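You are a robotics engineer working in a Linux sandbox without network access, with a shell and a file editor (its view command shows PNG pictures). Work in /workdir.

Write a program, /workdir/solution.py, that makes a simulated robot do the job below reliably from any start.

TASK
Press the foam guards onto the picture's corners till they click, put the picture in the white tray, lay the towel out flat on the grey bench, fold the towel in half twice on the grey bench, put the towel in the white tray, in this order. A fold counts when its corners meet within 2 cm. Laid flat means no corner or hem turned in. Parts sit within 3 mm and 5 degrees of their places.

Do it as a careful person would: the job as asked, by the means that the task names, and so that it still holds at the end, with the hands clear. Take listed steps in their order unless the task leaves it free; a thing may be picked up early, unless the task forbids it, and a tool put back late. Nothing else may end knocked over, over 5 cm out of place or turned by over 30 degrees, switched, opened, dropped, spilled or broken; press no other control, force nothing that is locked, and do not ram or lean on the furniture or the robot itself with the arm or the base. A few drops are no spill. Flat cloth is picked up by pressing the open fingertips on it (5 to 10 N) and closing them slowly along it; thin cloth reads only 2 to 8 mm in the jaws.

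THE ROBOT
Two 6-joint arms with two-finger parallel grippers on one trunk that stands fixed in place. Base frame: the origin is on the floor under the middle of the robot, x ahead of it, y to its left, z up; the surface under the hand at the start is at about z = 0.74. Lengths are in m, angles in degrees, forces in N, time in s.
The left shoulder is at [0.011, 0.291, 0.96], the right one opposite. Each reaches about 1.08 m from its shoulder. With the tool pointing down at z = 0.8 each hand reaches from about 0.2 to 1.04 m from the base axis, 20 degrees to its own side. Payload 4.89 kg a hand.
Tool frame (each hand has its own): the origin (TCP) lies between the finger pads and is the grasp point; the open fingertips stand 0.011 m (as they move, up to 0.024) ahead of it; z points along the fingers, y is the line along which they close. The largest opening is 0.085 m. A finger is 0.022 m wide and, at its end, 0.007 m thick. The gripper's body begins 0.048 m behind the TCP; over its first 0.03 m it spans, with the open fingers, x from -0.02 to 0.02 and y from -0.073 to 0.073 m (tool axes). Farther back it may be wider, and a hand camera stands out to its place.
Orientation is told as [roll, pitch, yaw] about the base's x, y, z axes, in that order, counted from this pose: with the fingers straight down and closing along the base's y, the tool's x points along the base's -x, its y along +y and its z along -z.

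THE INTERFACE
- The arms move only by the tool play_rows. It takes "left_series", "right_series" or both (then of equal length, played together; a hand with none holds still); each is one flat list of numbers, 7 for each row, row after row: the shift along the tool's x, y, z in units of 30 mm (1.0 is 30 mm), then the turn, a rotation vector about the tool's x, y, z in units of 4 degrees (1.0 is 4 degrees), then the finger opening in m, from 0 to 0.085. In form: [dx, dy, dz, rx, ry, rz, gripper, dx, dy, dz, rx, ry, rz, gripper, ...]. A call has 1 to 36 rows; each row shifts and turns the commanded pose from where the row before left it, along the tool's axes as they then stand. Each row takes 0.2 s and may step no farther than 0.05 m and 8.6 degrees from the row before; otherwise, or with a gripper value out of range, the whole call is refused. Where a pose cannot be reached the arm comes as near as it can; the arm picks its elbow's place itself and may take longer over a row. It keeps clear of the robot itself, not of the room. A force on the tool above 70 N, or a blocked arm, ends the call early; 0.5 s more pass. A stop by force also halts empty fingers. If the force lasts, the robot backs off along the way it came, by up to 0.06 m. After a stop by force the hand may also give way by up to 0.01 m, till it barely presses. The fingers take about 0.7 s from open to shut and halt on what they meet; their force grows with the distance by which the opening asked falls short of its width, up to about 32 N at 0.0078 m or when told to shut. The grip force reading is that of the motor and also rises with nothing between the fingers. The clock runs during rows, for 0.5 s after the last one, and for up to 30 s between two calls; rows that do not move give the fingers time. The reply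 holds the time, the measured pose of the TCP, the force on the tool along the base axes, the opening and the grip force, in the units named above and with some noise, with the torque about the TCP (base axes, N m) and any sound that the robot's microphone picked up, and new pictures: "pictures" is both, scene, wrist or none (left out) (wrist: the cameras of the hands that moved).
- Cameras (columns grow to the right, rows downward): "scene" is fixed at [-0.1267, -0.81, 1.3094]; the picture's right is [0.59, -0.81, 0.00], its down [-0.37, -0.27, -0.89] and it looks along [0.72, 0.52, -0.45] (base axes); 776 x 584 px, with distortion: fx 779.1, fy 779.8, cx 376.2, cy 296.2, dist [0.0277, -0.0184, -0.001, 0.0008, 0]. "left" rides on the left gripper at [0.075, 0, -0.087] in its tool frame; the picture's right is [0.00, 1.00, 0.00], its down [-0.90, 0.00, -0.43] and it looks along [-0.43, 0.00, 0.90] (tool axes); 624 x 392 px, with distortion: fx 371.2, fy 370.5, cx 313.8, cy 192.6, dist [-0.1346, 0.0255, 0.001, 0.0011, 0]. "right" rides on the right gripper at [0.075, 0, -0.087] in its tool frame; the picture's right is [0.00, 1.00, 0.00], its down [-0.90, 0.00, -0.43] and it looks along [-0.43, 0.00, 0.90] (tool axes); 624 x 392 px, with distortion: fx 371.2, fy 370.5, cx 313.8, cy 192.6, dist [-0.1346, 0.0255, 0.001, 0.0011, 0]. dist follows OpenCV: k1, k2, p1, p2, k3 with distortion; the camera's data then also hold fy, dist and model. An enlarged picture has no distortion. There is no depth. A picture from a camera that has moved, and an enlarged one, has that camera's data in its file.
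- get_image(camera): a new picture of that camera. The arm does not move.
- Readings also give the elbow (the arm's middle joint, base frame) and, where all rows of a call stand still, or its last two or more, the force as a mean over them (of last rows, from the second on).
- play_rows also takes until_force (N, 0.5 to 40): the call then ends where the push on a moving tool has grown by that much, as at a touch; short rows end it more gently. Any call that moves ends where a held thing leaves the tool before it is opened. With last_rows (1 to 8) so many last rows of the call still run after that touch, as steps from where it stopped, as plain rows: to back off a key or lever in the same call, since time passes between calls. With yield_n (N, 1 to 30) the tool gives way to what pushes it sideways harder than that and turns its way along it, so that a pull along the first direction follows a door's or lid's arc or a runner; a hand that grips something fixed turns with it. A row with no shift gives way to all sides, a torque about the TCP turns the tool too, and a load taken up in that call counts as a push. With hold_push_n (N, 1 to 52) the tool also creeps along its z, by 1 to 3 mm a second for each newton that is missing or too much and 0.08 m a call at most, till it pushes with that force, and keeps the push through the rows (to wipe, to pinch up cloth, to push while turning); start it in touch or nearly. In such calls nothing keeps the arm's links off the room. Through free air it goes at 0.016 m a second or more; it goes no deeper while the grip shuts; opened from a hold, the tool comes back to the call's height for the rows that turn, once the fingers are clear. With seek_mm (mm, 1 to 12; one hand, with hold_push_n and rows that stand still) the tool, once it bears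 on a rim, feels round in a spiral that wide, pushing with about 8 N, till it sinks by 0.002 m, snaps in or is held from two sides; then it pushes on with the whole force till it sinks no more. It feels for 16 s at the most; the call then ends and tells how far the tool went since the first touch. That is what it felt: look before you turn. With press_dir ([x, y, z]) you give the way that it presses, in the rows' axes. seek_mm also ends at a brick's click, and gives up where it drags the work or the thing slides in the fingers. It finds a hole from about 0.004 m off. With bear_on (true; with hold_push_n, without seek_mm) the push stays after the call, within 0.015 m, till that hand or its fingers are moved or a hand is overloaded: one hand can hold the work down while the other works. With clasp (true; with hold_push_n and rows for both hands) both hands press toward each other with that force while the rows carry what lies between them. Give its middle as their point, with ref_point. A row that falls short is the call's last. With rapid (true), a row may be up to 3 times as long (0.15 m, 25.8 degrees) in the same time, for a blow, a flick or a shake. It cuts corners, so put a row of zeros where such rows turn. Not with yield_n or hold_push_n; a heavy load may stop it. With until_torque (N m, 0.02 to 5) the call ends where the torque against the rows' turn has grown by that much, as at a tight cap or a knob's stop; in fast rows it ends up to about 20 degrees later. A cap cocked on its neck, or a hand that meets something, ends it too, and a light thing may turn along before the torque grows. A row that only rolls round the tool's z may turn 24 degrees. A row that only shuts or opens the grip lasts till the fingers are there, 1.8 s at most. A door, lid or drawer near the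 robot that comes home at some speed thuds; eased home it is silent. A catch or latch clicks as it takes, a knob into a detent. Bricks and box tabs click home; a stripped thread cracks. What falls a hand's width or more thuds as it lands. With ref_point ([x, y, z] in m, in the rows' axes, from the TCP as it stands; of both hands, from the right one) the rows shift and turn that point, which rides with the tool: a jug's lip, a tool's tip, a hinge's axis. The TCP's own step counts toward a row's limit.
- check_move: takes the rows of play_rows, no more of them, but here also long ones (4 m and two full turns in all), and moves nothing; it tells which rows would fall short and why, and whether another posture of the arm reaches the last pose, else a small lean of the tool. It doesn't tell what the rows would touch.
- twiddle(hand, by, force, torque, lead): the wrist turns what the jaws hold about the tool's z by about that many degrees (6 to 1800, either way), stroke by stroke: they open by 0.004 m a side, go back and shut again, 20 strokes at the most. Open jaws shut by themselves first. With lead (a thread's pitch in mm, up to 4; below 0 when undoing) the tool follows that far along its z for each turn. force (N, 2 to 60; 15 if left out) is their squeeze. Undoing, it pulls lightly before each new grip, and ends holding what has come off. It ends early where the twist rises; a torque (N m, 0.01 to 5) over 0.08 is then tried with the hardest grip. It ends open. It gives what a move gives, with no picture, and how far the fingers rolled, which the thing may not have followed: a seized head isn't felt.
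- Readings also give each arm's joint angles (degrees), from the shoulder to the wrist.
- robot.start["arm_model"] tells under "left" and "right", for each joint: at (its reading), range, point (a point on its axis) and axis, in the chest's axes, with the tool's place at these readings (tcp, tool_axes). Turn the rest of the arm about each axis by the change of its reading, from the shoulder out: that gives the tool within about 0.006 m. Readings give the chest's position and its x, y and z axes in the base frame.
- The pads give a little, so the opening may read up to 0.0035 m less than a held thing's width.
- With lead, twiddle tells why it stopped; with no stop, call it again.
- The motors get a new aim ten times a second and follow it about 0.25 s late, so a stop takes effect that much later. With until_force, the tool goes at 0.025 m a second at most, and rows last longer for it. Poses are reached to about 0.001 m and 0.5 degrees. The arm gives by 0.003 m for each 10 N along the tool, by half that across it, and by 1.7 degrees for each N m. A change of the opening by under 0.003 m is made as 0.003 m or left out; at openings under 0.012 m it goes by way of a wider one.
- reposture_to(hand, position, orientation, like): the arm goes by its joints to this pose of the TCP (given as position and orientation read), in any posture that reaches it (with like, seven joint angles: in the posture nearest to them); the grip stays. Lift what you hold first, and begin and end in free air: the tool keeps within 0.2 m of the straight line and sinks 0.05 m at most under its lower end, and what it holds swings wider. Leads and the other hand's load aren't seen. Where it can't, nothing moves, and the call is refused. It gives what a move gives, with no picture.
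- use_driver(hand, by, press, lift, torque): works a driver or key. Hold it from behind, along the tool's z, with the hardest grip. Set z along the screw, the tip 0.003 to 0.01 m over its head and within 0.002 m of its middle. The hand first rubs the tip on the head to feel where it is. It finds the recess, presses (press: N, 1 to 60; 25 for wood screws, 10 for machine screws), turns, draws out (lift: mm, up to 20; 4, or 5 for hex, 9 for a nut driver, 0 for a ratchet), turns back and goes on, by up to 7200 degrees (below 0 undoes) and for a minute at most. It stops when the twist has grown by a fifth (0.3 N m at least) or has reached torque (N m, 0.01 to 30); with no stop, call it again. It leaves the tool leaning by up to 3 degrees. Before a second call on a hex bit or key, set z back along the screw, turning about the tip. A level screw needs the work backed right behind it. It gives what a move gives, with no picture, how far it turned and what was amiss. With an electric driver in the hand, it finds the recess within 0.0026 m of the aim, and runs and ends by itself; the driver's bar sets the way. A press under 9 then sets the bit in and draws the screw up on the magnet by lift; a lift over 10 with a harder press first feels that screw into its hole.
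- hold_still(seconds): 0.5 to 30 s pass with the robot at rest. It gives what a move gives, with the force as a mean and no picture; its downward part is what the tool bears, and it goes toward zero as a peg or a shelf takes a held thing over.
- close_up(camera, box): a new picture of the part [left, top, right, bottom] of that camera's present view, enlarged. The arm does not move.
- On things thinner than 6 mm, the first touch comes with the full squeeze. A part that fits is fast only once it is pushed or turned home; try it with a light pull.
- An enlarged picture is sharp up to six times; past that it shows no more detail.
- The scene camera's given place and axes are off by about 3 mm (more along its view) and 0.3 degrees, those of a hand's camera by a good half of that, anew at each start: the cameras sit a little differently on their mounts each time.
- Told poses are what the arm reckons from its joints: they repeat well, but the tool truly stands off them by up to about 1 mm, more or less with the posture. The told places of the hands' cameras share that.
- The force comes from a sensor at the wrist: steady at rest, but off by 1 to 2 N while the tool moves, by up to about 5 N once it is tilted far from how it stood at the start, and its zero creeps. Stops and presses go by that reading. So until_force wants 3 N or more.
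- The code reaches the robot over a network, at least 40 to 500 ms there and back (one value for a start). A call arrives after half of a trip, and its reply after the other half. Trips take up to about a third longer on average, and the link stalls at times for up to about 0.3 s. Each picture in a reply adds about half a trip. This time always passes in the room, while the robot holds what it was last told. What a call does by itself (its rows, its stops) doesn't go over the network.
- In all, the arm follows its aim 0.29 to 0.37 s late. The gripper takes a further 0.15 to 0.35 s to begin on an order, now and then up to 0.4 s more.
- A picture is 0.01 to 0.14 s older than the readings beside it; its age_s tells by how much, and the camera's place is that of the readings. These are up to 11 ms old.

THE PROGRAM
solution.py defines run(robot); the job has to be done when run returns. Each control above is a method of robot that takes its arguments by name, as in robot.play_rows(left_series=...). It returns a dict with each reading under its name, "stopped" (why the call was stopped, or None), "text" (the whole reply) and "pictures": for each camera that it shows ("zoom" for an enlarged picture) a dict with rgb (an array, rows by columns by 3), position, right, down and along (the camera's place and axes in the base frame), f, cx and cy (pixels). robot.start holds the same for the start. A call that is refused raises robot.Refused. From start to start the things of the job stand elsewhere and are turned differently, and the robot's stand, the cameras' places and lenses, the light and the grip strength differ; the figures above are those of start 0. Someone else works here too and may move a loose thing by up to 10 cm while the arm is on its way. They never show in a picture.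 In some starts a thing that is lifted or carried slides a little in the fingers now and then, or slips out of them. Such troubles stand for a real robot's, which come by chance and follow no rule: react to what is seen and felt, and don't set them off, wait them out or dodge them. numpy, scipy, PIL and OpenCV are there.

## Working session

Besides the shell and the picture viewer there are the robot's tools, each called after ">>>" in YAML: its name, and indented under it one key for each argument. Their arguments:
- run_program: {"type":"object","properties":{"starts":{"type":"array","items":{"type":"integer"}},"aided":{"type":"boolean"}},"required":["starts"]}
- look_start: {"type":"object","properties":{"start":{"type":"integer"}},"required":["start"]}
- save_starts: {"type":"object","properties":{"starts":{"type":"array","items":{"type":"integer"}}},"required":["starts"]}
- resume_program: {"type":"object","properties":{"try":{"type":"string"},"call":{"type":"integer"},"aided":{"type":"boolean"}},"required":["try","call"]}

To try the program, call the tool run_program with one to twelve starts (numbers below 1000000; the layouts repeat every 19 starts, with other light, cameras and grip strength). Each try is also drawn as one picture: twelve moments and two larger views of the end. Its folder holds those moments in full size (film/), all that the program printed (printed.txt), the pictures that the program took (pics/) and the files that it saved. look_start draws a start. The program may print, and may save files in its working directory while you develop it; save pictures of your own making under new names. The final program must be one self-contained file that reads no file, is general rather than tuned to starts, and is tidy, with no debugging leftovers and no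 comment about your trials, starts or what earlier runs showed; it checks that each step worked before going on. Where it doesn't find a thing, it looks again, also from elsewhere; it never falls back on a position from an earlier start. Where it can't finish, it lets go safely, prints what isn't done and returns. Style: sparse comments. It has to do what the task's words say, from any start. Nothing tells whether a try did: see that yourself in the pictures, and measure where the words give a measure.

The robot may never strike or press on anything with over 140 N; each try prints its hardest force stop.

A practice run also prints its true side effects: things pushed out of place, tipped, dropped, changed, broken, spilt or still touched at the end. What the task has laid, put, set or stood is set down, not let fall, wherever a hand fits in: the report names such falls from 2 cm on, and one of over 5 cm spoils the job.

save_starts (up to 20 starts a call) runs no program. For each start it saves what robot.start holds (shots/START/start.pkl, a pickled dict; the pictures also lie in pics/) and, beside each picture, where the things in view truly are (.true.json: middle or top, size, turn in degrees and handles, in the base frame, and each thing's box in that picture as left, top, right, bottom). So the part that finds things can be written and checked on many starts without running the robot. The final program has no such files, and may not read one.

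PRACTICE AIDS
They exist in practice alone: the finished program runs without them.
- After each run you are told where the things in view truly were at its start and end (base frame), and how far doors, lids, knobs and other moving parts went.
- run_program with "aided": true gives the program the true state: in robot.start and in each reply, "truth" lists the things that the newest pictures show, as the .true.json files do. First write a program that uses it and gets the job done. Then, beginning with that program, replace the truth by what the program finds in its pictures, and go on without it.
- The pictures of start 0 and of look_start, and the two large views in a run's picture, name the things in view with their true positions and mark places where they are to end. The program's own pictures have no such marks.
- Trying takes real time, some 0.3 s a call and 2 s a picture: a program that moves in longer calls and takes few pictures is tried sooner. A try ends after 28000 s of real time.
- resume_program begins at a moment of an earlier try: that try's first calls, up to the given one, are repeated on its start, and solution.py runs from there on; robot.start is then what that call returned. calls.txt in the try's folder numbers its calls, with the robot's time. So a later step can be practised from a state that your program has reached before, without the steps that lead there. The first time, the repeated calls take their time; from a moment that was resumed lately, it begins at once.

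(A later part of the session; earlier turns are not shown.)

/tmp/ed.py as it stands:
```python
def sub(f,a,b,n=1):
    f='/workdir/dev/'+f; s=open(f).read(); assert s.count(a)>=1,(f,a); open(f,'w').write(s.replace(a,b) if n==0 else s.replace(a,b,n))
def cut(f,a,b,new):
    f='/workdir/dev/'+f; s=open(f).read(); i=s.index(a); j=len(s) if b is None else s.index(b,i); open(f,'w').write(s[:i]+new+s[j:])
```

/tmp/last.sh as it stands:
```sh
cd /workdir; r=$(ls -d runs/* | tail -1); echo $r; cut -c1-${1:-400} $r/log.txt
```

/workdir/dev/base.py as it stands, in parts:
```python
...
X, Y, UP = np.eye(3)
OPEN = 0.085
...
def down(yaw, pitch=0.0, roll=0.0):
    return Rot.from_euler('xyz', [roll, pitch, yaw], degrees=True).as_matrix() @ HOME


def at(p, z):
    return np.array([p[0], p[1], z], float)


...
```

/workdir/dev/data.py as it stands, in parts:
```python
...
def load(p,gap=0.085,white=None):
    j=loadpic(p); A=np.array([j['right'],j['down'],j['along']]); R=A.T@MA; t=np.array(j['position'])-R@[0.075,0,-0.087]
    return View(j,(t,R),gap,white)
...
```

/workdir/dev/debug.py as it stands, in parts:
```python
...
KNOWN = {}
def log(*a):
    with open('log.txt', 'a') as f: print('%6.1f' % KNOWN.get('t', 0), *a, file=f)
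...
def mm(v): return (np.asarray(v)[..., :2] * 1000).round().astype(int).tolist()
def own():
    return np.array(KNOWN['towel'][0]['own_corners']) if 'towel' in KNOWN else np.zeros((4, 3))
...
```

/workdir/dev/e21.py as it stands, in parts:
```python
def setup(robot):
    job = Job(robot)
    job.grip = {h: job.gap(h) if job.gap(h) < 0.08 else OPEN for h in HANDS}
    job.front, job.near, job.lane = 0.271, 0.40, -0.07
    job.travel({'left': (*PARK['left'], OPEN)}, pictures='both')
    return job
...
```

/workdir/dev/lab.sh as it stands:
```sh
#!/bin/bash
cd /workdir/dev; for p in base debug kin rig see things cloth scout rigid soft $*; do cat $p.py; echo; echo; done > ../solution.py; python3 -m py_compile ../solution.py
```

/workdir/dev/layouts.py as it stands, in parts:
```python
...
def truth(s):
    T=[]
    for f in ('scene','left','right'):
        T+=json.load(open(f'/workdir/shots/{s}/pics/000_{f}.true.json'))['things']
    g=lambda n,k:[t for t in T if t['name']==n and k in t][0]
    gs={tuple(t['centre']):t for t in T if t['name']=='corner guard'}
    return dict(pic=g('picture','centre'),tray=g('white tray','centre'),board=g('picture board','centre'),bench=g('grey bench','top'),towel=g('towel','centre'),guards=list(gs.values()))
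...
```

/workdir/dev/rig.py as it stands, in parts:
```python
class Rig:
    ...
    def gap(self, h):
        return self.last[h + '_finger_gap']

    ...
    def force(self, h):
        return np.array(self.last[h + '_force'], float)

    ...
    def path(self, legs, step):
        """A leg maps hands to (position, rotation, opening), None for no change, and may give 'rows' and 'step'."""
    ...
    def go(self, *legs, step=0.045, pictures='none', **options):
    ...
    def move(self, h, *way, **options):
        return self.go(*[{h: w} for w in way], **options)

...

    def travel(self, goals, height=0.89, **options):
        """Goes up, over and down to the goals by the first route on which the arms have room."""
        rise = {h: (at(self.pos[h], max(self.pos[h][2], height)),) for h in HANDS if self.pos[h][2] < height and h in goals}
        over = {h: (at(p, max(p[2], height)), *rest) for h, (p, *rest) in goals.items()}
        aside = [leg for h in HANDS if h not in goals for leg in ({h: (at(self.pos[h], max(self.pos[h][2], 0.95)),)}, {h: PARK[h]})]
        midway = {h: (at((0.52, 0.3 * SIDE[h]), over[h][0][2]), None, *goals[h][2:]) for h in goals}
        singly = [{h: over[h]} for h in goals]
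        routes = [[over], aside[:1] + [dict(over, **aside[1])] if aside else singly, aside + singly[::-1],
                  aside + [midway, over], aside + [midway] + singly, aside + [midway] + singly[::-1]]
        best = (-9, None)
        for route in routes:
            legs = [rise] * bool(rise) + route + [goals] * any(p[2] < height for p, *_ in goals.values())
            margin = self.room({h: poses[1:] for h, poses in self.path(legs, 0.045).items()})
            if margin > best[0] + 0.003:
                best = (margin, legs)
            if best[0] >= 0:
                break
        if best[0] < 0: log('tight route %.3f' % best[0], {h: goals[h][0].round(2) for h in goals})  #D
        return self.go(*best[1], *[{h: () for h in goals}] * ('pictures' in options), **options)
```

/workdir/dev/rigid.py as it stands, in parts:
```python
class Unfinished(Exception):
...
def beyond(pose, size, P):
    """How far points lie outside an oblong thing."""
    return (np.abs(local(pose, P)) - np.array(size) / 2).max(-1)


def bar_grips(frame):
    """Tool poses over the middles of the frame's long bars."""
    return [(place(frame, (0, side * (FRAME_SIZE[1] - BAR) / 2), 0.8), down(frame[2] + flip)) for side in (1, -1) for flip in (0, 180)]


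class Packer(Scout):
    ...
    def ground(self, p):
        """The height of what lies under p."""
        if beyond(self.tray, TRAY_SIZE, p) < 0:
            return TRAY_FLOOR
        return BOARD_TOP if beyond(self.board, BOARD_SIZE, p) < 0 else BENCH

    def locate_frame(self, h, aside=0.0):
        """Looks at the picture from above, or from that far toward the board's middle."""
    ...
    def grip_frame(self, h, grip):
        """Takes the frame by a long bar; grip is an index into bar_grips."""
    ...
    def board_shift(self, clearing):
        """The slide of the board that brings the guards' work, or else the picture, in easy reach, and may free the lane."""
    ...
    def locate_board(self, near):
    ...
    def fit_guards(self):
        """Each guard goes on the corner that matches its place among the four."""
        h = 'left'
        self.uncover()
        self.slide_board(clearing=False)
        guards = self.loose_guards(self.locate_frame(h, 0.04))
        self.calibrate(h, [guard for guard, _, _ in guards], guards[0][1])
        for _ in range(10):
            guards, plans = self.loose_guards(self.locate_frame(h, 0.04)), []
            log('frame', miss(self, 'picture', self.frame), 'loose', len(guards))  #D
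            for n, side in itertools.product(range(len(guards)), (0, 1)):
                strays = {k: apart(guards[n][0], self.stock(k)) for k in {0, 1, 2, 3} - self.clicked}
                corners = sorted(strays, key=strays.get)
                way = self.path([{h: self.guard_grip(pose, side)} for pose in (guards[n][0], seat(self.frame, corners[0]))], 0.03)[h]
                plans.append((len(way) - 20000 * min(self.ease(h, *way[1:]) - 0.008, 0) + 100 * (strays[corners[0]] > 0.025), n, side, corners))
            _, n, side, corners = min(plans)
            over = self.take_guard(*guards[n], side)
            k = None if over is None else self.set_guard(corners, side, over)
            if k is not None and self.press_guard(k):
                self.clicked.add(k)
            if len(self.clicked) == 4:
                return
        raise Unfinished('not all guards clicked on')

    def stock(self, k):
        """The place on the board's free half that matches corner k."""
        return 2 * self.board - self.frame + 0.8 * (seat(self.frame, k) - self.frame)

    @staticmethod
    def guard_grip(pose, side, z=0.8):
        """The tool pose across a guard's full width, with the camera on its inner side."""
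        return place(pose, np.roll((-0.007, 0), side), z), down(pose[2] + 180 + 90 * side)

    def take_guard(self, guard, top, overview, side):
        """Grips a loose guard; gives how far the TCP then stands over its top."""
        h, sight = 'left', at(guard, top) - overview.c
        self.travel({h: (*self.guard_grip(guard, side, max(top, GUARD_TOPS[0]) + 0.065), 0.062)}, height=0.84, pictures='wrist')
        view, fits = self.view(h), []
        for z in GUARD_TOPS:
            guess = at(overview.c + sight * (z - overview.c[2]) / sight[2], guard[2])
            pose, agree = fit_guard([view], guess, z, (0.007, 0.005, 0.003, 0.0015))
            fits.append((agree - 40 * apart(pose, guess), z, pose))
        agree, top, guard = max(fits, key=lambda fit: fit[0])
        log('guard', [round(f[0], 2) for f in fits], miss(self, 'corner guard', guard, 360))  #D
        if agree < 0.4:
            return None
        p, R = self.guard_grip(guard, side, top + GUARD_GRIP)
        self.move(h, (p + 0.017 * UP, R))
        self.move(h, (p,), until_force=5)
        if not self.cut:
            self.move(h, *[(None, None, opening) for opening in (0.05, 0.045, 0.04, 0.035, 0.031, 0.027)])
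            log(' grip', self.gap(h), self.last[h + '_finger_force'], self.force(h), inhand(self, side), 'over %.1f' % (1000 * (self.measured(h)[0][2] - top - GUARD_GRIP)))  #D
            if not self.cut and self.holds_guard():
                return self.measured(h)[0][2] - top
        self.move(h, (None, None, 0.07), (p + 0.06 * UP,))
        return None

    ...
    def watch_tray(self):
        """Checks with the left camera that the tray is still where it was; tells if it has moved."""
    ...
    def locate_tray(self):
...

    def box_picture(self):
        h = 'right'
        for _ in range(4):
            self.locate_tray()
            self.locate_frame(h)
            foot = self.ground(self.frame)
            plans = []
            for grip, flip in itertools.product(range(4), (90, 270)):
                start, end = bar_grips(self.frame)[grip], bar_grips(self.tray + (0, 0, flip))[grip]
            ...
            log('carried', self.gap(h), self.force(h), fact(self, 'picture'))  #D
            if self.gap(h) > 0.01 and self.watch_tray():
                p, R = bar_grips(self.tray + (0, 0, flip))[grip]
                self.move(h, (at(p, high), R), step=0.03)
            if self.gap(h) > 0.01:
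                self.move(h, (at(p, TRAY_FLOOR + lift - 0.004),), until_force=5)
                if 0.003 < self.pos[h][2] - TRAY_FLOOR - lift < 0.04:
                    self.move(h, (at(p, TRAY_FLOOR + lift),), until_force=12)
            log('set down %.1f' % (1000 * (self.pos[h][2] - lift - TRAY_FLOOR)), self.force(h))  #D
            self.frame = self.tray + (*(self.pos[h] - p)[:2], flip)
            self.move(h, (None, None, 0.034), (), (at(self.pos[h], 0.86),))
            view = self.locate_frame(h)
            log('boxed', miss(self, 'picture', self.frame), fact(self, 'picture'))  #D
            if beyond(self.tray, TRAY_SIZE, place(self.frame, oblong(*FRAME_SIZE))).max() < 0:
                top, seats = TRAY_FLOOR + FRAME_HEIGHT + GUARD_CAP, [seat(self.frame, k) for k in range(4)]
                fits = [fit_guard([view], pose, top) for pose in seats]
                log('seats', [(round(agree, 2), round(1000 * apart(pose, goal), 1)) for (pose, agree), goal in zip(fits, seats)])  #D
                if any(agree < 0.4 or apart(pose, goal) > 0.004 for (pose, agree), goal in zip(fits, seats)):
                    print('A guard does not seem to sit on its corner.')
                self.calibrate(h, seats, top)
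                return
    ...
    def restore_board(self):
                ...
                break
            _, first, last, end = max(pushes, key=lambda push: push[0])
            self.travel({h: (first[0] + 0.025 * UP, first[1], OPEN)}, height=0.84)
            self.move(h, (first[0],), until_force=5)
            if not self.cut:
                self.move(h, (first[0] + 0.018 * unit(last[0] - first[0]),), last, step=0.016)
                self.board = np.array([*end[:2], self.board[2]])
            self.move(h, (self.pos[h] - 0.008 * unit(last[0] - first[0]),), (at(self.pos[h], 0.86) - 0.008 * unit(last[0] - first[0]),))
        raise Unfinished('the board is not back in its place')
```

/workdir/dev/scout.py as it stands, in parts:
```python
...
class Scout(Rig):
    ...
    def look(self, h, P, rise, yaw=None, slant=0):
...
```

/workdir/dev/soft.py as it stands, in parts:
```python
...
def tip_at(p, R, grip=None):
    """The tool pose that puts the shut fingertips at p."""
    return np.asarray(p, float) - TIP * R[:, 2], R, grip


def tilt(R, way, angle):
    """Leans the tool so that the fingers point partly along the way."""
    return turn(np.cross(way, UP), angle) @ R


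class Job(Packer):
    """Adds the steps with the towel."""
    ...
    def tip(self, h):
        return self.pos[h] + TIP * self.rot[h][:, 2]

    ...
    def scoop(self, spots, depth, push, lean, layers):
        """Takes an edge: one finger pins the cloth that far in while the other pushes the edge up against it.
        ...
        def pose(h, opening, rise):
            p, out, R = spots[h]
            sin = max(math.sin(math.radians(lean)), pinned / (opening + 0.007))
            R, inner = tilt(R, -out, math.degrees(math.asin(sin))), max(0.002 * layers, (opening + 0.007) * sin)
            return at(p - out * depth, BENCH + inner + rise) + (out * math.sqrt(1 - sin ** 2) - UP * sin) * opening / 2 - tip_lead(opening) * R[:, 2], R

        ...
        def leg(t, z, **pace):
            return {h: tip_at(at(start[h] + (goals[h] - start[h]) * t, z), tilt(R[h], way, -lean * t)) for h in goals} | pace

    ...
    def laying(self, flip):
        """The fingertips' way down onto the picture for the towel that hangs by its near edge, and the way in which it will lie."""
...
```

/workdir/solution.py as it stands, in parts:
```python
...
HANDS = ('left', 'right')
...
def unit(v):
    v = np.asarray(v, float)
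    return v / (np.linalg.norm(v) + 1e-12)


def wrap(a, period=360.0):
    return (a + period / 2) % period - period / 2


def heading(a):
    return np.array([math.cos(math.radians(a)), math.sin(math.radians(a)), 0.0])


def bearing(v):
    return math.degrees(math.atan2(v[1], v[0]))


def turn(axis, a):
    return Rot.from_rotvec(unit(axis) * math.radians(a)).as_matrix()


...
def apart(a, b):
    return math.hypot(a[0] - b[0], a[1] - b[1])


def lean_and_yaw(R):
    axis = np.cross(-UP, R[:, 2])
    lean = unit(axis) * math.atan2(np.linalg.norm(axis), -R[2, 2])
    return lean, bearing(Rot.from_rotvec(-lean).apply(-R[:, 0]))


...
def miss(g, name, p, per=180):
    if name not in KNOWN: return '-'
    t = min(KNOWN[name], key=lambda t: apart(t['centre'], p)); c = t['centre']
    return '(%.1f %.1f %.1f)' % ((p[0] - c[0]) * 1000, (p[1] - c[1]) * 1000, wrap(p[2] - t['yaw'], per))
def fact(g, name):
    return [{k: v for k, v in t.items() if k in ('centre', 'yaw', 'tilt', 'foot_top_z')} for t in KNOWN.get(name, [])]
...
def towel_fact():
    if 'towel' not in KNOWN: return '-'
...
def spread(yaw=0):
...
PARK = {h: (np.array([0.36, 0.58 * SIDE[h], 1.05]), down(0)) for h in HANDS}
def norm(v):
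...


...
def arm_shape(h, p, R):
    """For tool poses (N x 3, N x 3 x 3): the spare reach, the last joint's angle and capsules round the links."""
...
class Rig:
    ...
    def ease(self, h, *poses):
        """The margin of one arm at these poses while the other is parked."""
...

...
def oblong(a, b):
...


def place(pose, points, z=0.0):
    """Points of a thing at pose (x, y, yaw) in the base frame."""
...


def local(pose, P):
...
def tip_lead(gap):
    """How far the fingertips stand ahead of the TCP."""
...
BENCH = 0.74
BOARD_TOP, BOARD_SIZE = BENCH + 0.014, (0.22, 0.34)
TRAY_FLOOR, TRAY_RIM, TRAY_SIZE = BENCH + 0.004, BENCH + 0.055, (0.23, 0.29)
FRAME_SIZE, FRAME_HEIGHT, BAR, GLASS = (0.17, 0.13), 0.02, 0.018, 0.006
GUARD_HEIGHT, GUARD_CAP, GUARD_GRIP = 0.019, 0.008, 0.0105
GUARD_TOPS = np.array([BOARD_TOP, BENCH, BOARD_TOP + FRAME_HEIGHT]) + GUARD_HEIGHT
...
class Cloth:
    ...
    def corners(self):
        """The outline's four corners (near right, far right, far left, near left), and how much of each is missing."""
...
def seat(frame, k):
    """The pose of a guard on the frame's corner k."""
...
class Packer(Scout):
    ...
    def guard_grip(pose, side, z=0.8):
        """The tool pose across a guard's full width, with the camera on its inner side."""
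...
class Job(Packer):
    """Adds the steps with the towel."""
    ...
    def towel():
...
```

View /workdir/runs/046_start11/film.png

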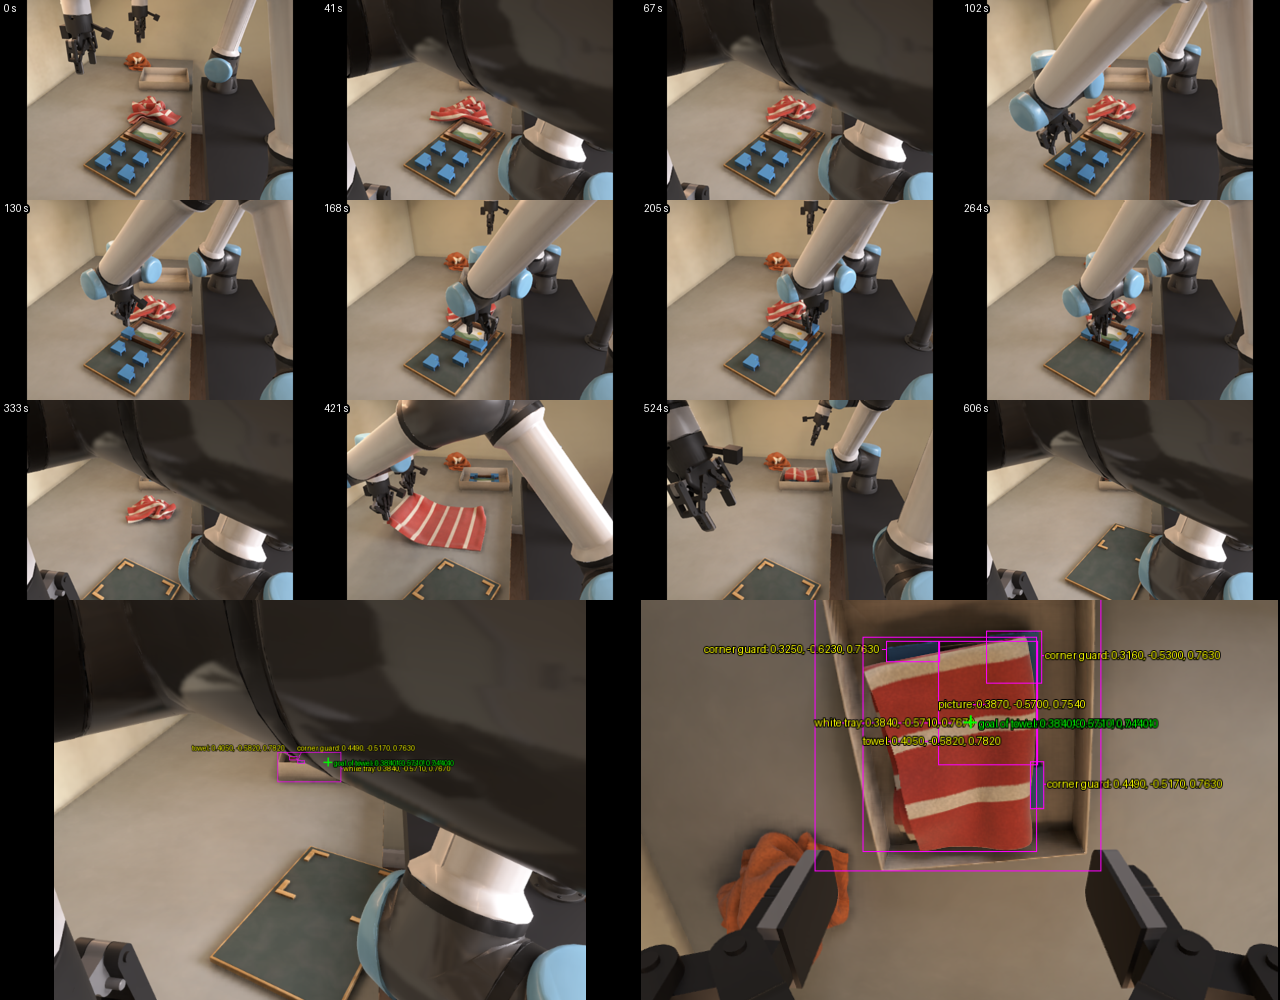

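```bash
cd /workdir; cat > dev/e31.py <<'E'
def run(robot):
    job = setup(robot); h = 'left'
    job.look(h, (0.5, 0.3, 0.75), 0.45, 0)
    B = lambda: (KNOWN['picture board'][0]['centre'], KNOWN['picture board'][0]['yaw'])
    for push, way in ((8, (0.04, 0, 0)), (18, (0, 0.03, 0)), (30, (-0.04, 0, 0))):
        c = np.array(B()[0]); log(B())
        job.travel({h: (at(c, 0.79), down(0), OPEN)})
        job.move(h, (at(c, 0.755),), until_force=4)
        job.move(h, (), (), (), (), hold_push_n=push)
        job.move(h, (job.pos[h] + way,), step=0.01, hold_push_n=push)
        f = job.force(h)
        job.move(h, (at(job.pos[h], 0.95),), pictures='wrist'); log(push, f, B())
    h = 'right'
    job.look(h, (0.5, 0, 0.75), 0.35, 0)
    C = own(); order = np.argsort(C[:, 2]); log(mm(C[order]))
    for push, inset, way in ((3, (0.03, -0.03), (0, 0.012)), (3, (0.03, -0.03), (-0.012, 0)), (3, (0.04, -0.025), (0.012, 0)), (3, (0.03, -0.04), (0, -0.012))):
        C = own()[order]; p = at(C[3][:2] + inset, 0.79)
        job.travel({h: tip_at(p, down(0), 0.0)})
        job.move(h, tip_at(at(p, 0.75), down(0)), until_force=push, step=0.004); z = job.tip(h)[2]; f0 = job.force(h)
        job.move(h, (job.pos[h] + at(way, 0),), (), step=0.004); f = job.force(h)
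        job.move(h, (job.pos[h] + 0.02 * UP,), step=0.01)
        job.look(h, (0.5, 0, 0.75), 0.35, 0)
        log(way, 'z %.4f' % z, f0, f, mm(own()[order] - C), (own()[order, 2] * 1000).round())
E
dev/lab.sh e21 e31
```

```text
(no output)
```

>>> resume_program:
  try: "052_start16"
  call: 135
  aided: true

```text
start 16: the program ran to its end; ended at 503 s after 38 calls; force stops 1, the hardest at 70 N; side effects: none; picture: runs/059_start16/film.png
truly, at the start (base frame, m): corner guard middle [0.379, -0.089, 0.763], turned -4.0 degrees; corner guard middle [0.384, -0.013, 0.763], turned -4.0 degrees; corner guard middle [0.479, -0.095, 0.763], turned -4.0 degrees; corner guard middle [0.484, -0.02, 0.763], turned -4.0 degrees; picture middle [0.442, 0.111, 0.764], turned -4.0 degrees; white tray top [0.478, -0.543, 0.744], turned -68.0 degrees; towel middle [0.503, -0.222, 0.76], its own corners [[0.477, -0.264, 0.743], [0.588, -0.299, 0.744], [0.503, -0.093, 0.783], [0.355, -0.272, 0.743]], 30% lying open; grey bench top [0.67, -0.27, 0.74], turned -90.0 degrees; picture board middle [0.437, 0.033, 0.749], turned -4.0 degrees; white tray middle [0.478, -0.543, 0.767], turned -68.0 degrees
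truly, at the end (base frame, m): corner guard middle [0.605, -0.563, 0.763], turned 112.0 degrees; corner guard middle [0.519, -0.598, 0.763], turned 21.0 degrees; corner guard middle [0.555, -0.439, 0.763], turned -158.0 degrees; corner guard middle [0.468, -0.475, 0.763], turned -68.0 degrees; picture middle [0.537, -0.519, 0.754], turned 112.0 degrees; white tray top [0.478, -0.543, 0.744], turned -68.0 degrees; towel middle [0.496, -0.008, 0.752], its own corners [[0.4, 0.068, 0.754], [0.395, 0.063, 0.749], [0.395, 0.062, 0.743], [0.403, 0.061, 0.763]], 27% lying open; grey bench top [0.67, -0.27, 0.74], turned -90.0 degrees; picture board middle [0.438, 0.285, 0.749], turned -5.0 degrees
```

```bash
bash /tmp/last.sh
```

```text
runs/059_start16
 429.2 ([0.438, 0.285, 0.749], -5.0)
 437.3   ! 6 stopped in row 4 (left hand): the force on the tool passed its limit at 70 N (the readings are from after the stop); the commanded pose is now the measured one
 439.1 8 [ 0.2 -0.4  2.3] ([0.438, 0.285, 0.749], -5.0)
 439.1 ([0.438, 0.285, 0.749], -5.0)
 447.3   ! 12 stopped in row 3 (left hand): the held thing left the tool; the commanded pose is now the measured one
 447.3 18 [-4.4 -6.  18.2] ([0.438, 0.285, 0.749], -5.0)
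 447.3 ([0.438, 0.285, 0.749], -5.0)
 456.6 30 [21.4  0.8 27.2] ([0.438, 0.285, 0.749], -5.0)
 460.1 [[397, 60], [398, 61], [402, 66], [406, 59]]
 470.8 (0, 0.012) z 0.7555 [ 0.1 -0.3  2.4] [-0.1 -1.1  2.2] [[1, 13], [1, 12], [2, 13], [1, 12]] [743. 749. 755. 764.]
 481.7 (-0.012, 0) z 0.7552 [ 0.  -0.2  2. ] [1.5 0.3 2.5] [[-12, -1], [-12, -1], [-12, -1], [-12, -1]] [743. 749. 755. 764.]
 492.4 (0.012, 0) z 0.7548 [0.  0.1 2.6] [-1.2 -0.1  2.8] [[12, 2], [12, 3], [11, 2], [11, 3]] [743. 749. 755. 763.]
 502.9 (0, -0.012) z 0.7553 [ 0.3 -0.2  1.7] [0.3 0.9 1.4] [[-3, -12], [-4, -12], [-3, -12], [-3, -12]] [743. 749. 754. 763.]
```

```bash
cd /workdir; cat > /tmp/g17.py <<'E'
import json,pickle,os
exec(open('/workdir/solution.py').read()); os.chdir('/tmp')
class R0: start=pickle.load(open('/workdir/shots/0/start.pkl','rb'))
T=[json.loads(l) for l in open('/workdir/runs/046_start17/truth.jsonl')]
e=[e for e in T if abs(e['t']-160.3)<0.1][0]
for x in e['truth']: print(x['name'],x.get('centre'),x.get('yaw'))
j=Job(R0); j.front=0.22; j.pos['right'],j.rot['right']=PARK['right']
f=[x for x in e['truth'] if x['name']=='picture'][0]; frame=np.array([*f['centre'][:2],f['yaw']])
G=[np.array([*x['centre'][:2],x['yaw']]) for x in e['truth'] if x['name']=='corner guard']
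for k in range(4):
    s=seat(frame,k)
    for side in (0,1):
        p,R=j.guard_grip(s,side); print(k,min(apart(s,g) for g in G)<0.01,side,p.round(3),round(lean_and_yaw(R)[1]),arm_shape('left',p[None],R[None])[1].round(),round(j.ease('left',(p,R)),3))
E
python3 /tmp/g17.py; python3 - <<'E'
import pickle
s=pickle.load(open('/workdir/shots/0/start.pkl','rb'))
print([(j['at'],j['range']) for j in s['arm_model']['left']['joints']] if isinstance(s['arm_model']['left'],dict) and 'joints' in s['arm_model']['left'] else s['arm_model']['left'])
E
```

```text
corner guard [0.596, 0.241, 0.773] -109.0
corner guard [0.684, 0.211, 0.773] 161.0
corner guard [0.41, 0.182, 0.763] -109.0
corner guard [0.641, 0.085, 0.773] 71.0
picture [0.618, 0.163, 0.764] -109.0
white tray None -99.0
towel [0.48, -0.1, 0.762] None
grey bench None -90.0
picture board [0.545, 0.188, 0.749] -109.0
0 True 0 [0.598 0.248 0.8  ] 71 [75.] 0.098
0 True 1 [0.589 0.243 0.8  ] 161 [166.] 0.007
1 False 0 [0.546 0.118 0.8  ] 161 [179.] -0.006
1 False 1 [0.55  0.109 0.8  ] -109 [-90.] 0.083
2 True 0 [0.638 0.078 0.8  ] -109 [-90.] 0.083
2 True 1 [0.647 0.083 0.8  ] -19 [-1.] 0.122
3 True 0 [0.69  0.208 0.8  ] -19 [-12.] 0.122
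3 True 1 [0.686 0.217 0.8  ] 71 [77.] 0.096
{'at': [20.82, 12.57, 0.0, 86.65, 99.17, 89.95, 20.85], 'range': [[-170.0, 170.0], [-95.0, 112.0], [0.0, 0.0], [2.0, 164.0], [-66.0, 273.0], [-170.0, 170.0], [-175.0, 175.0]], 'point': [[0.06, 0.42, 0.0], [0.011, 0.291, 0.0], [0.011, 0.291, 0.0], [0.144, 0.3806, 0.4148], [0.5056, 0.243, 0.352], [0.4605, 0.1243, 0.352], [0.5539, 0.0887, 0.2519]], 'axis': [[0.0, 0.0, -1.0], [0.3554, 0.9347, 0.0], [0.0, 0.0, 0.0], [0.3554, 0.9347, 0.0], [-0.3554, -0.9347, 0.0], [0.9347, -0.3554, -0.0009], [0.0012, 0.0005, 1.0]], 'slides': [False, False, False, False, False, False, False], 'tcp': [0.5537, 0.0887, 0.1098], 'tool_axes': [[-1.0, -0.0006, 0.0012], [-0.0006, 1.0, -0.0005], [-0.0012, -0.0005, -1.0]]}
```

```bash
cd /workdir; cp -r dev /tmp/dev_046; python3 - <<'E'
exec(open('/tmp/ed.py').read())
# wrist stop
sub('rig.py','''    def travel(self, goals''','''    @staticmethod
    def unwound(h, p, R):
        """The pose, turned a little where the last joint would be near its stop."""
        roll = arm_shape(h, p[None], R[None])[1][0]
        return p, turn(UP, np.clip(roll, -168, 168) - roll) @ R

    def travel(self, goals''')
sub('rigid.py','''                way = self.path([{h: self.guard_grip(pose, side)} for pose in (guards[n][0], seat(self.frame, corners[0]))], 0.03)[h]
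''','''                start, end = (self.guard_grip(pose, side) for pose in (guards[n][0], seat(self.frame, corners[0])))
                way = self.path([{h: self.unwound(h, *start)}, {h: end}], 0.03)[h]
''')
sub('rigid.py','''        self.travel({h: (*self.guard_grip(guard, side, max(top, GUARD_TOPS[0]) + 0.065), 0.062)}, height=0.84, pictures='wrist')
''','''        above = self.unwound(h, *self.guard_grip(guard, side, max(top, GUARD_TOPS[0]) + 0.065))
        self.travel({h: (*above, 0.062)}, height=0.84, pictures='wrist')
''')
sub('rigid.py','''p, R = self.guard_grip(guard, side, top + GUARD_GRIP)''','''p, R = self.unwound(h, *self.guard_grip(guard, side, top + GUARD_GRIP))''')
cut('rigid.py','    def box_picture(self):','''            view = self.locate_frame(h)
            log('boxed\'''','''    def berth(self, grip, offset):
        """The picture's pose that far toward the tray's near end, with the gripped bar toward the tray's middle."""
        inward = 180 + wrap(self.tray[2] + 90, 180)
        return at(at(self.tray, 0) + offset * heading(inward), inward + (90 if grip < 2 else -90))

    def box_picture(self):
        """Sets the picture down clear of the walls and slides it to the near end, which leaves the towel room to unroll."""
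        h = 'right'
        for _ in range(4):
            self.locate_tray()
            self.locate_frame(h)
            foot = self.ground(self.frame)
            plans = []
            for grip in range(4):
                start, end = bar_grips(self.frame)[grip], bar_grips(self.berth(grip, 0.03))[grip]
                rolls = arm_shape(h, *map(np.array, zip(start, end)))[1]
                ease = min(self.ease(h, start, end, (start[0] + 0.06 * UP, start[1])), abs(beyond(self.tray, TRAY_SIZE, start[0])) - 0.03)
                plans.append((abs(rolls[1] - rolls[0]) + abs(rolls[0]) / 4 - 20000 * min(ease - 0.01, 0), grip))
            _, grip = min(plans)
            if not self.grip_frame(h, grip):
                continue
            lift = self.pos[h][2] - foot
            high = TRAY_RIM + 0.045 + lift
            p, R = bar_grips(self.berth(grip, 0.03))[grip]
            self.move(h, (at(self.pos[h], high),), (at(p, high), R), step=0.03)
            log('carried', self.gap(h), self.force(h), fact(self, 'picture'))  #D
            if self.gap(h) > 0.01 and self.watch_tray():
                p, R = bar_grips(self.berth(grip, 0.03))[grip]
                self.move(h, (at(p, high), R), step=0.03)
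            if self.gap(h) > 0.01:
                self.move(h, (at(p, TRAY_FLOOR + lift - 0.004),), until_force=5)
                if 0.003 < self.pos[h][2] - TRAY_FLOOR - lift < 0.04:
                    self.move(h, (at(p, TRAY_FLOOR + lift),), until_force=12)
                log('set down %.1f' % (1000 * (self.pos[h][2] - lift - TRAY_FLOOR)), self.force(h))  #D
                if self.pos[h][2] - TRAY_FLOOR - lift < 0.01:
                    self.move(h, (self.pos[h] + 0.002 * UP,))
                    self.move(h, (at(bar_grips(self.berth(grip, 0.063))[grip][0], self.pos[h][2]),), step=0.005, until_force=6)
            self.frame = self.berth(grip, 0.03) + at(self.pos[h] - p, 0)
            self.move(h, (None, None, 0.034), (), (at(self.pos[h], 0.86),))
''')
cut('rigid.py','    def restore_board(self):',None,'''    def board_push(self, start, shift, swing=0.0):
        """The margin and the first and last tool pose of a push on the edge of the board at start, along one of its axes."""
        yaw, end, plans = bearing(shift), start + shift, []
        back, z = np.abs(local((0, 0, start[2]), unit(shift))) @ BOARD_SIZE / 2 + 0.011, BENCH + 0.005 + tip_lead(OPEN)
        rim = place(end, oblong(*BOARD_SIZE) * np.array([1, 0.5, 0])[:, None, None])
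        for flip in (0, 180):
            first = (at(start, z) - (back + 0.018) * heading(yaw), down(yaw + flip))
            last = (at(end, z) - back * heading(yaw + swing), down(yaw + swing + flip))
            margin = min(0.01, self.ease('left', first, last, (first[0] + 0.1 * UP, first[1])), min(first[0][0], last[0][0]) - 0.25,
                         end[0] - min(self.front + 0.07, start[0]), beyond(self.tray, TRAY_SIZE, rim).min() - 0.02, self.front + 0.62 - rim[..., 0].max())
            plans.append((margin - 1e-6 * abs(wrap(yaw + flip)), first, last))
        return max(plans, key=lambda plan: plan[0])

    def restore_board(self):
        """Pushes the board back to its place with both fingertips on an edge, in steps along its own axes."""
        h = 'left'
        for _ in range(10):
            if self.home is None:
                return
            self.locate_board(self.board)
            off, twist = local(self.board, self.home), wrap(self.home[2] - self.board[2], 180)
            log('restore', (off * 1000).round(), round(twist, 1), miss(self, 'picture board', self.board))  #D
            if np.linalg.norm(off) < 0.015 and abs(twist) < 8:
                return
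            legs = [math.copysign(max(abs(d), 0.004), d) * heading(self.board[2] + 90 * axis) for axis, d in enumerate(off) if abs(d) > 0.008 or abs(twist) >= 8]
            plans = []
            for stairs, order in itertools.product((1, 2, 3), (1, -1)):
                shifts = np.array(legs[::order] * stairs) / stairs
                margins = [self.board_push(self.board + done - shift, shift)[0] for done, shift in zip(np.cumsum(shifts, 0), shifts)]
                plans.append((min(margins) + 5 * min(margins[0], 0) - 0.001 * stairs + 0.001 * np.linalg.norm(shifts[0]), shifts[0]))
            shift = max(plans, key=lambda plan: plan[0])[1]
            margin, first, last = self.board_push(self.board, shift, np.clip(twist, -15, 15))
            if margin < -0.02:
                break
            way = unit(shift)
            self.travel({h: (first[0] + 0.025 * UP, first[1], OPEN)}, height=0.84)
            self.move(h, (first[0],), until_force=5)
            if not self.cut:
                self.move(h, (first[0] + 0.018 * way,), last, step=0.016)
                self.board = self.board + shift
            self.move(h, (self.pos[h] - 0.008 * way,), (at(self.pos[h], 0.86) - 0.008 * way,))
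        raise Unfinished('the board is not back in its place')
''')
# folds
sub('soft.py',"{'left': near_left - 0.02 * goal - 0.034 * way, 'right': near_right + 0.028 * goal - 0.036 * way}","{'left': near_left - 0.016 * goal - 0.031 * way, 'right': near_right + 0.028 * goal - 0.031 * way}")
sub('soft.py',"        back = {'left': 0.178, 'right': 0.024}\n","        back, short = {'left': 0.178, 'right': 0.024}, {'left': 0.024, 'right': 0.018}\n")
sub('soft.py',"- 0.026 * way for h in HANDS}","- short[h] * way for h in HANDS}")
sub('soft.py',"""leg(1, end, step=0.012), step=0.022)
        log('held', [self.gap(h) for h in goals])  #D
""","""leg(1, end, step=0.012), step=0.022)
        self.go({h: () for h in goals}, pictures='wrist')  #D
        log('held', [self.gap(h) for h in goals], [(np.round(1000 * (own()[own()[:, 2] > 0.748] - self.tip(h)))).astype(int).tolist() for h in ('right',)])  #D
""")
cut('soft.py','    def laying(self, flip):',None,'''    def laying(self, flip):
        """The way down into the tray for the hanging towel: its closed end onto the picture, its corners over the free floor."""
        yaw = self.tray[2] + math.copysign(90, local(self.tray, self.frame)[1])
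        if abs(local(self.tray, self.frame)[1]) < 0.02 or math.cos(math.radians(yaw)) > 0:
            yaw = 180 + wrap(yaw, 180)
        return by_corner(at(place((*self.tray[:2], yaw), (-0.11, 0.076)), yaw), flip, LAYING), yaw

    def box_towel(self, towel):
        h = 'right'
        _, _, far_left, near_left = towel.corners()[0]
        yaw = bearing(far_left - near_left)
        self.locate_tray()
        self.locate_frame(h)
        flip = max((90, -90), key=lambda flip: self.ease(h, *self.laying(flip)[0], *by_corner(at(near_left, yaw), flip, LIFTING)))
        self.scoop({h: (near_left + 0.02 * heading(yaw - 90), -heading(yaw), down(yaw + flip))}, 0.06, 8, 10, 4)
        self.move(h, *by_corner(at(near_left, yaw), flip, LIFTING), step=0.025)
        log('lifted', self.gap(h))  #D
        way, yaw = self.laying(flip)
        self.move(h, way[0], (), (), step=0.025)
        if self.watch_tray():
            way, yaw = self.laying(flip)
        log('carried', self.gap(h), *spread(yaw))  #D
        self.move(h, *way, step=0.02)
        p = self.pos[h] - 0.06 * self.rot[h][:, 2]
        self.move(h, (None, None, 0.05), (), (), (p,), (at(p, 0.95),), step=0.025)
        self.look(h, at(self.tray, 0.78), 0.32, yaw)
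        log('BOXED', round(yaw), *spread(yaw), 'c', mm(local((*self.tray[:2], yaw), own()[own()[:, 2].argmin()])), towel_fact())  #D
''')
sub('soft.py','''PILE = TRAY_FLOOR + FRAME_HEIGHT + GUARD_CAP
''','''LIFTING = ((0.015, 0.79, 57), (0.13, 0.92, 75), (0.17, 1.03, 75))
LAYING = ((0.206, 1.043, 75), (0.206, 0.983, 75), (0.191, 0.948, 75), (0.045, 0.844, 64), (0.02, 0.819, 60), (0.008, 0.814, 60))
''')
sub('soft.py','''class Job(Packer):''','''def by_corner(pose, flip, steps):
    """Tool poses for the folded towel, held by the open corner at pose; a step is the way along its diagonal, the height and the slope."""
    diagonal, level = heading(pose[2] - 30), tilt(down(pose[2] + flip), heading(pose[2]), 90)
    return [tip_at(place(pose, (0.06, -0.02), z) + run * diagonal, tilt(level, diagonal, -slope)) for run, z, slope in steps]


class Job(Packer):''')
E
dev/lab.sh e19; cat > /tmp/rb.py <<'E'
import sys
exec(open('/workdir/dev/layouts.py').read().split("def rect")[0]); exec(open('/workdir/solution.py').read()); os.chdir('/tmp')
class R0: start=pickle.load(open('/workdir/shots/0/start.pkl','rb'))
for s in range(19):
    t=truth(s); j=Job(R0); j.front=t['bench']['top'][0]-0.4; P=lambda k:np.array([*t[k]['centre'][:2],t[k]['yaw']])
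    j.tray,j.frame,j.board=P('tray'),P('pic'),P('board'); j.home=j.board.copy()
    for c in (False,True):
        sh=j.board_shift(c); j.board=j.board+sh; j.frame=j.frame+sh
    out=[]
    for grip in range(4):
        a,b=bar_grips(j.frame)[grip],bar_grips(j.berth(grip,0.03))[grip]; out.append(round(1000*j.ease('right',a,b)))
    j.locate_board=lambda n:None; pushes=[]
    j.travel=lambda g,**k:pushes.append(g['left'][0][:2].round(2).tolist()); j.move=lambda *a,**k:None
    try: j.restore_board(); r='ok'
    except Unfinished: r='FAIL %s'%(j.board-j.home).round(3)
    print(s,out,r,pushes)
E
python3 /tmp/rb.py
```

```text
0 [14, 60, 21, 38] ok [[0.53, 0.49], [0.78, 0.14]]
1 [10, 44, 3, 53] ok [[0.39, 0.41], [0.74, 0.33]]
2 [33, 50, 39, 55] ok [[0.61, 0.48]]
3 [-71, -71, 18, 18] ok [[0.48, 0.54], [0.43, 0.04]]
4 [60, 46, 46, 83] ok [[0.6, 0.49], [0.3, 0.12]]
5 [31, 84, 37, 82] ok [[0.4, 0.55], [0.62, 0.11]]
6 [-57, -57, 53, 53] ok [[0.37, 0.34], [0.73, 0.44]]
7 [6, 6, 24, 55] ok [[0.62, 0.4], [0.35, 0.19]]
8 [88, 66, 52, 52] ok [[0.49, 0.41], [0.86, 0.28]]
9 [120, 44, 46, 49] ok [[0.63, 0.37], [0.86, 0.06]]
10 [-50, -50, 51, 55] ok [[0.43, 0.41], [0.49, -0.03]]
11 [69, 34, 34, 82] FAIL [-0.089  0.044  0.   ] [[0.48, 0.49], [0.43, 0.38], [0.41, 0.33], [0.4, 0.31], [0.4, 0.3], [0.4, 0.29], [0.39, 0.28]]
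12 [5, 5, 41, 79] ok [[0.59, 0.36]]
13 [10, 9, 50, 2] ok [[0.4, 0.46], [0.74, 0.28], [0.38, 0.24]]
14 [-25, -25, 40, 52] ok [[0.47, 0.46], [0.31, 0.17]]
15 [25, 25, 55, 46] ok [[0.38, 0.48], [0.54, 0.11]]
16 [-1, -1, 30, 50] ok [[0.45, 0.48], [0.28, 0.04]]
17 [27, 32, 20, 63] ok [[0.59, 0.4], [0.34, 0.26]]
18 [118, 44, 48, 49] ok [[0.47, 0.39], [0.73, 0.17]]
```

```bash
cd /workdir; python3 - <<'E'
exec(open('/tmp/ed.py').read())
sub('rigid.py','''        back, z = np.abs(local((0, 0, start[2]), unit(shift))) @ BOARD_SIZE / 2 + 0.011, BENCH + 0.005 + tip_lead(OPEN)
''','''        back = np.abs(local((0, 0, start[2]), unit(shift))) @ BOARD_SIZE / 2 + 0.011
''')
cut('rigid.py','''        for flip in (0, 180):
            first = (at(start''','''            margin = min(0.01''','''        for flip, lean in itertools.product((0, 180), (0, 25)):
            first, last = [(at(pose, BENCH + 0.005 + lean / 6000) - (back + gap + lean / 8000) * heading(a) - tip_lead(OPEN) * R[:, 2], R)
                           for pose, gap, a in ((start, 0.018, yaw), (end, 0, yaw + swing)) for R in [tilt(down(a + flip), -heading(a), lean)]]
''')
sub('rigid.py',"plans.append((margin - 1e-6 * abs(wrap(yaw + flip)), first, last))","plans.append((margin - 1e-6 * abs(wrap(yaw + flip)) - 1e-4 * lean, first, last))")
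s='''def tilt(R, way, angle):
    """Leans the tool so that the fingers point partly along the way."""
    return turn(np.cross(way, UP), angle) @ R


'''
sub('soft.py',s,''); sub('base.py','def at(p, z):',s+'def at(p, z):')
E
dev/lab.sh e19; python3 /tmp/rb.py
```

```text
0 [14, 60, 21, 38] ok [[0.53, 0.49], [0.78, 0.14]]
1 [10, 44, 3, 53] ok [[0.39, 0.41], [0.74, 0.33]]
2 [33, 50, 39, 55] ok [[0.61, 0.48]]
3 [-71, -71, 18, 18] ok [[0.48, 0.54], [0.43, 0.04]]
4 [60, 46, 46, 83] ok [[0.6, 0.49], [0.3, 0.12]]
5 [31, 84, 37, 82] ok [[0.4, 0.55], [0.62, 0.11]]
6 [-57, -57, 53, 53] ok [[0.37, 0.34], [0.73, 0.44]]
7 [6, 6, 24, 55] ok [[0.62, 0.4], [0.35, 0.19]]
8 [88, 66, 52, 52] ok [[0.49, 0.41], [0.86, 0.28]]
9 [120, 44, 46, 49] ok [[0.63, 0.37], [0.86, 0.06]]
10 [-50, -50, 51, 55] ok [[0.43, 0.41], [0.49, -0.03]]
11 [69, 34, 34, 82] ok [[0.28, 0.36], [0.57, 0.45]]
12 [5, 5, 41, 79] ok [[0.59, 0.36]]
13 [10, 9, 50, 2] ok [[0.4, 0.46], [0.74, 0.28], [0.38, 0.24]]
14 [-25, -25, 40, 52] ok [[0.47, 0.46], [0.31, 0.17]]
15 [25, 25, 55, 46] ok [[0.38, 0.48], [0.54, 0.11]]
16 [-1, -1, 30, 50] ok [[0.45, 0.48], [0.28, 0.04]]
17 [27, 32, 20, 63] ok [[0.59, 0.4], [0.34, 0.26]]
18 [118, 44, 48, 49] ok [[0.47, 0.39], [0.73, 0.17]]
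```

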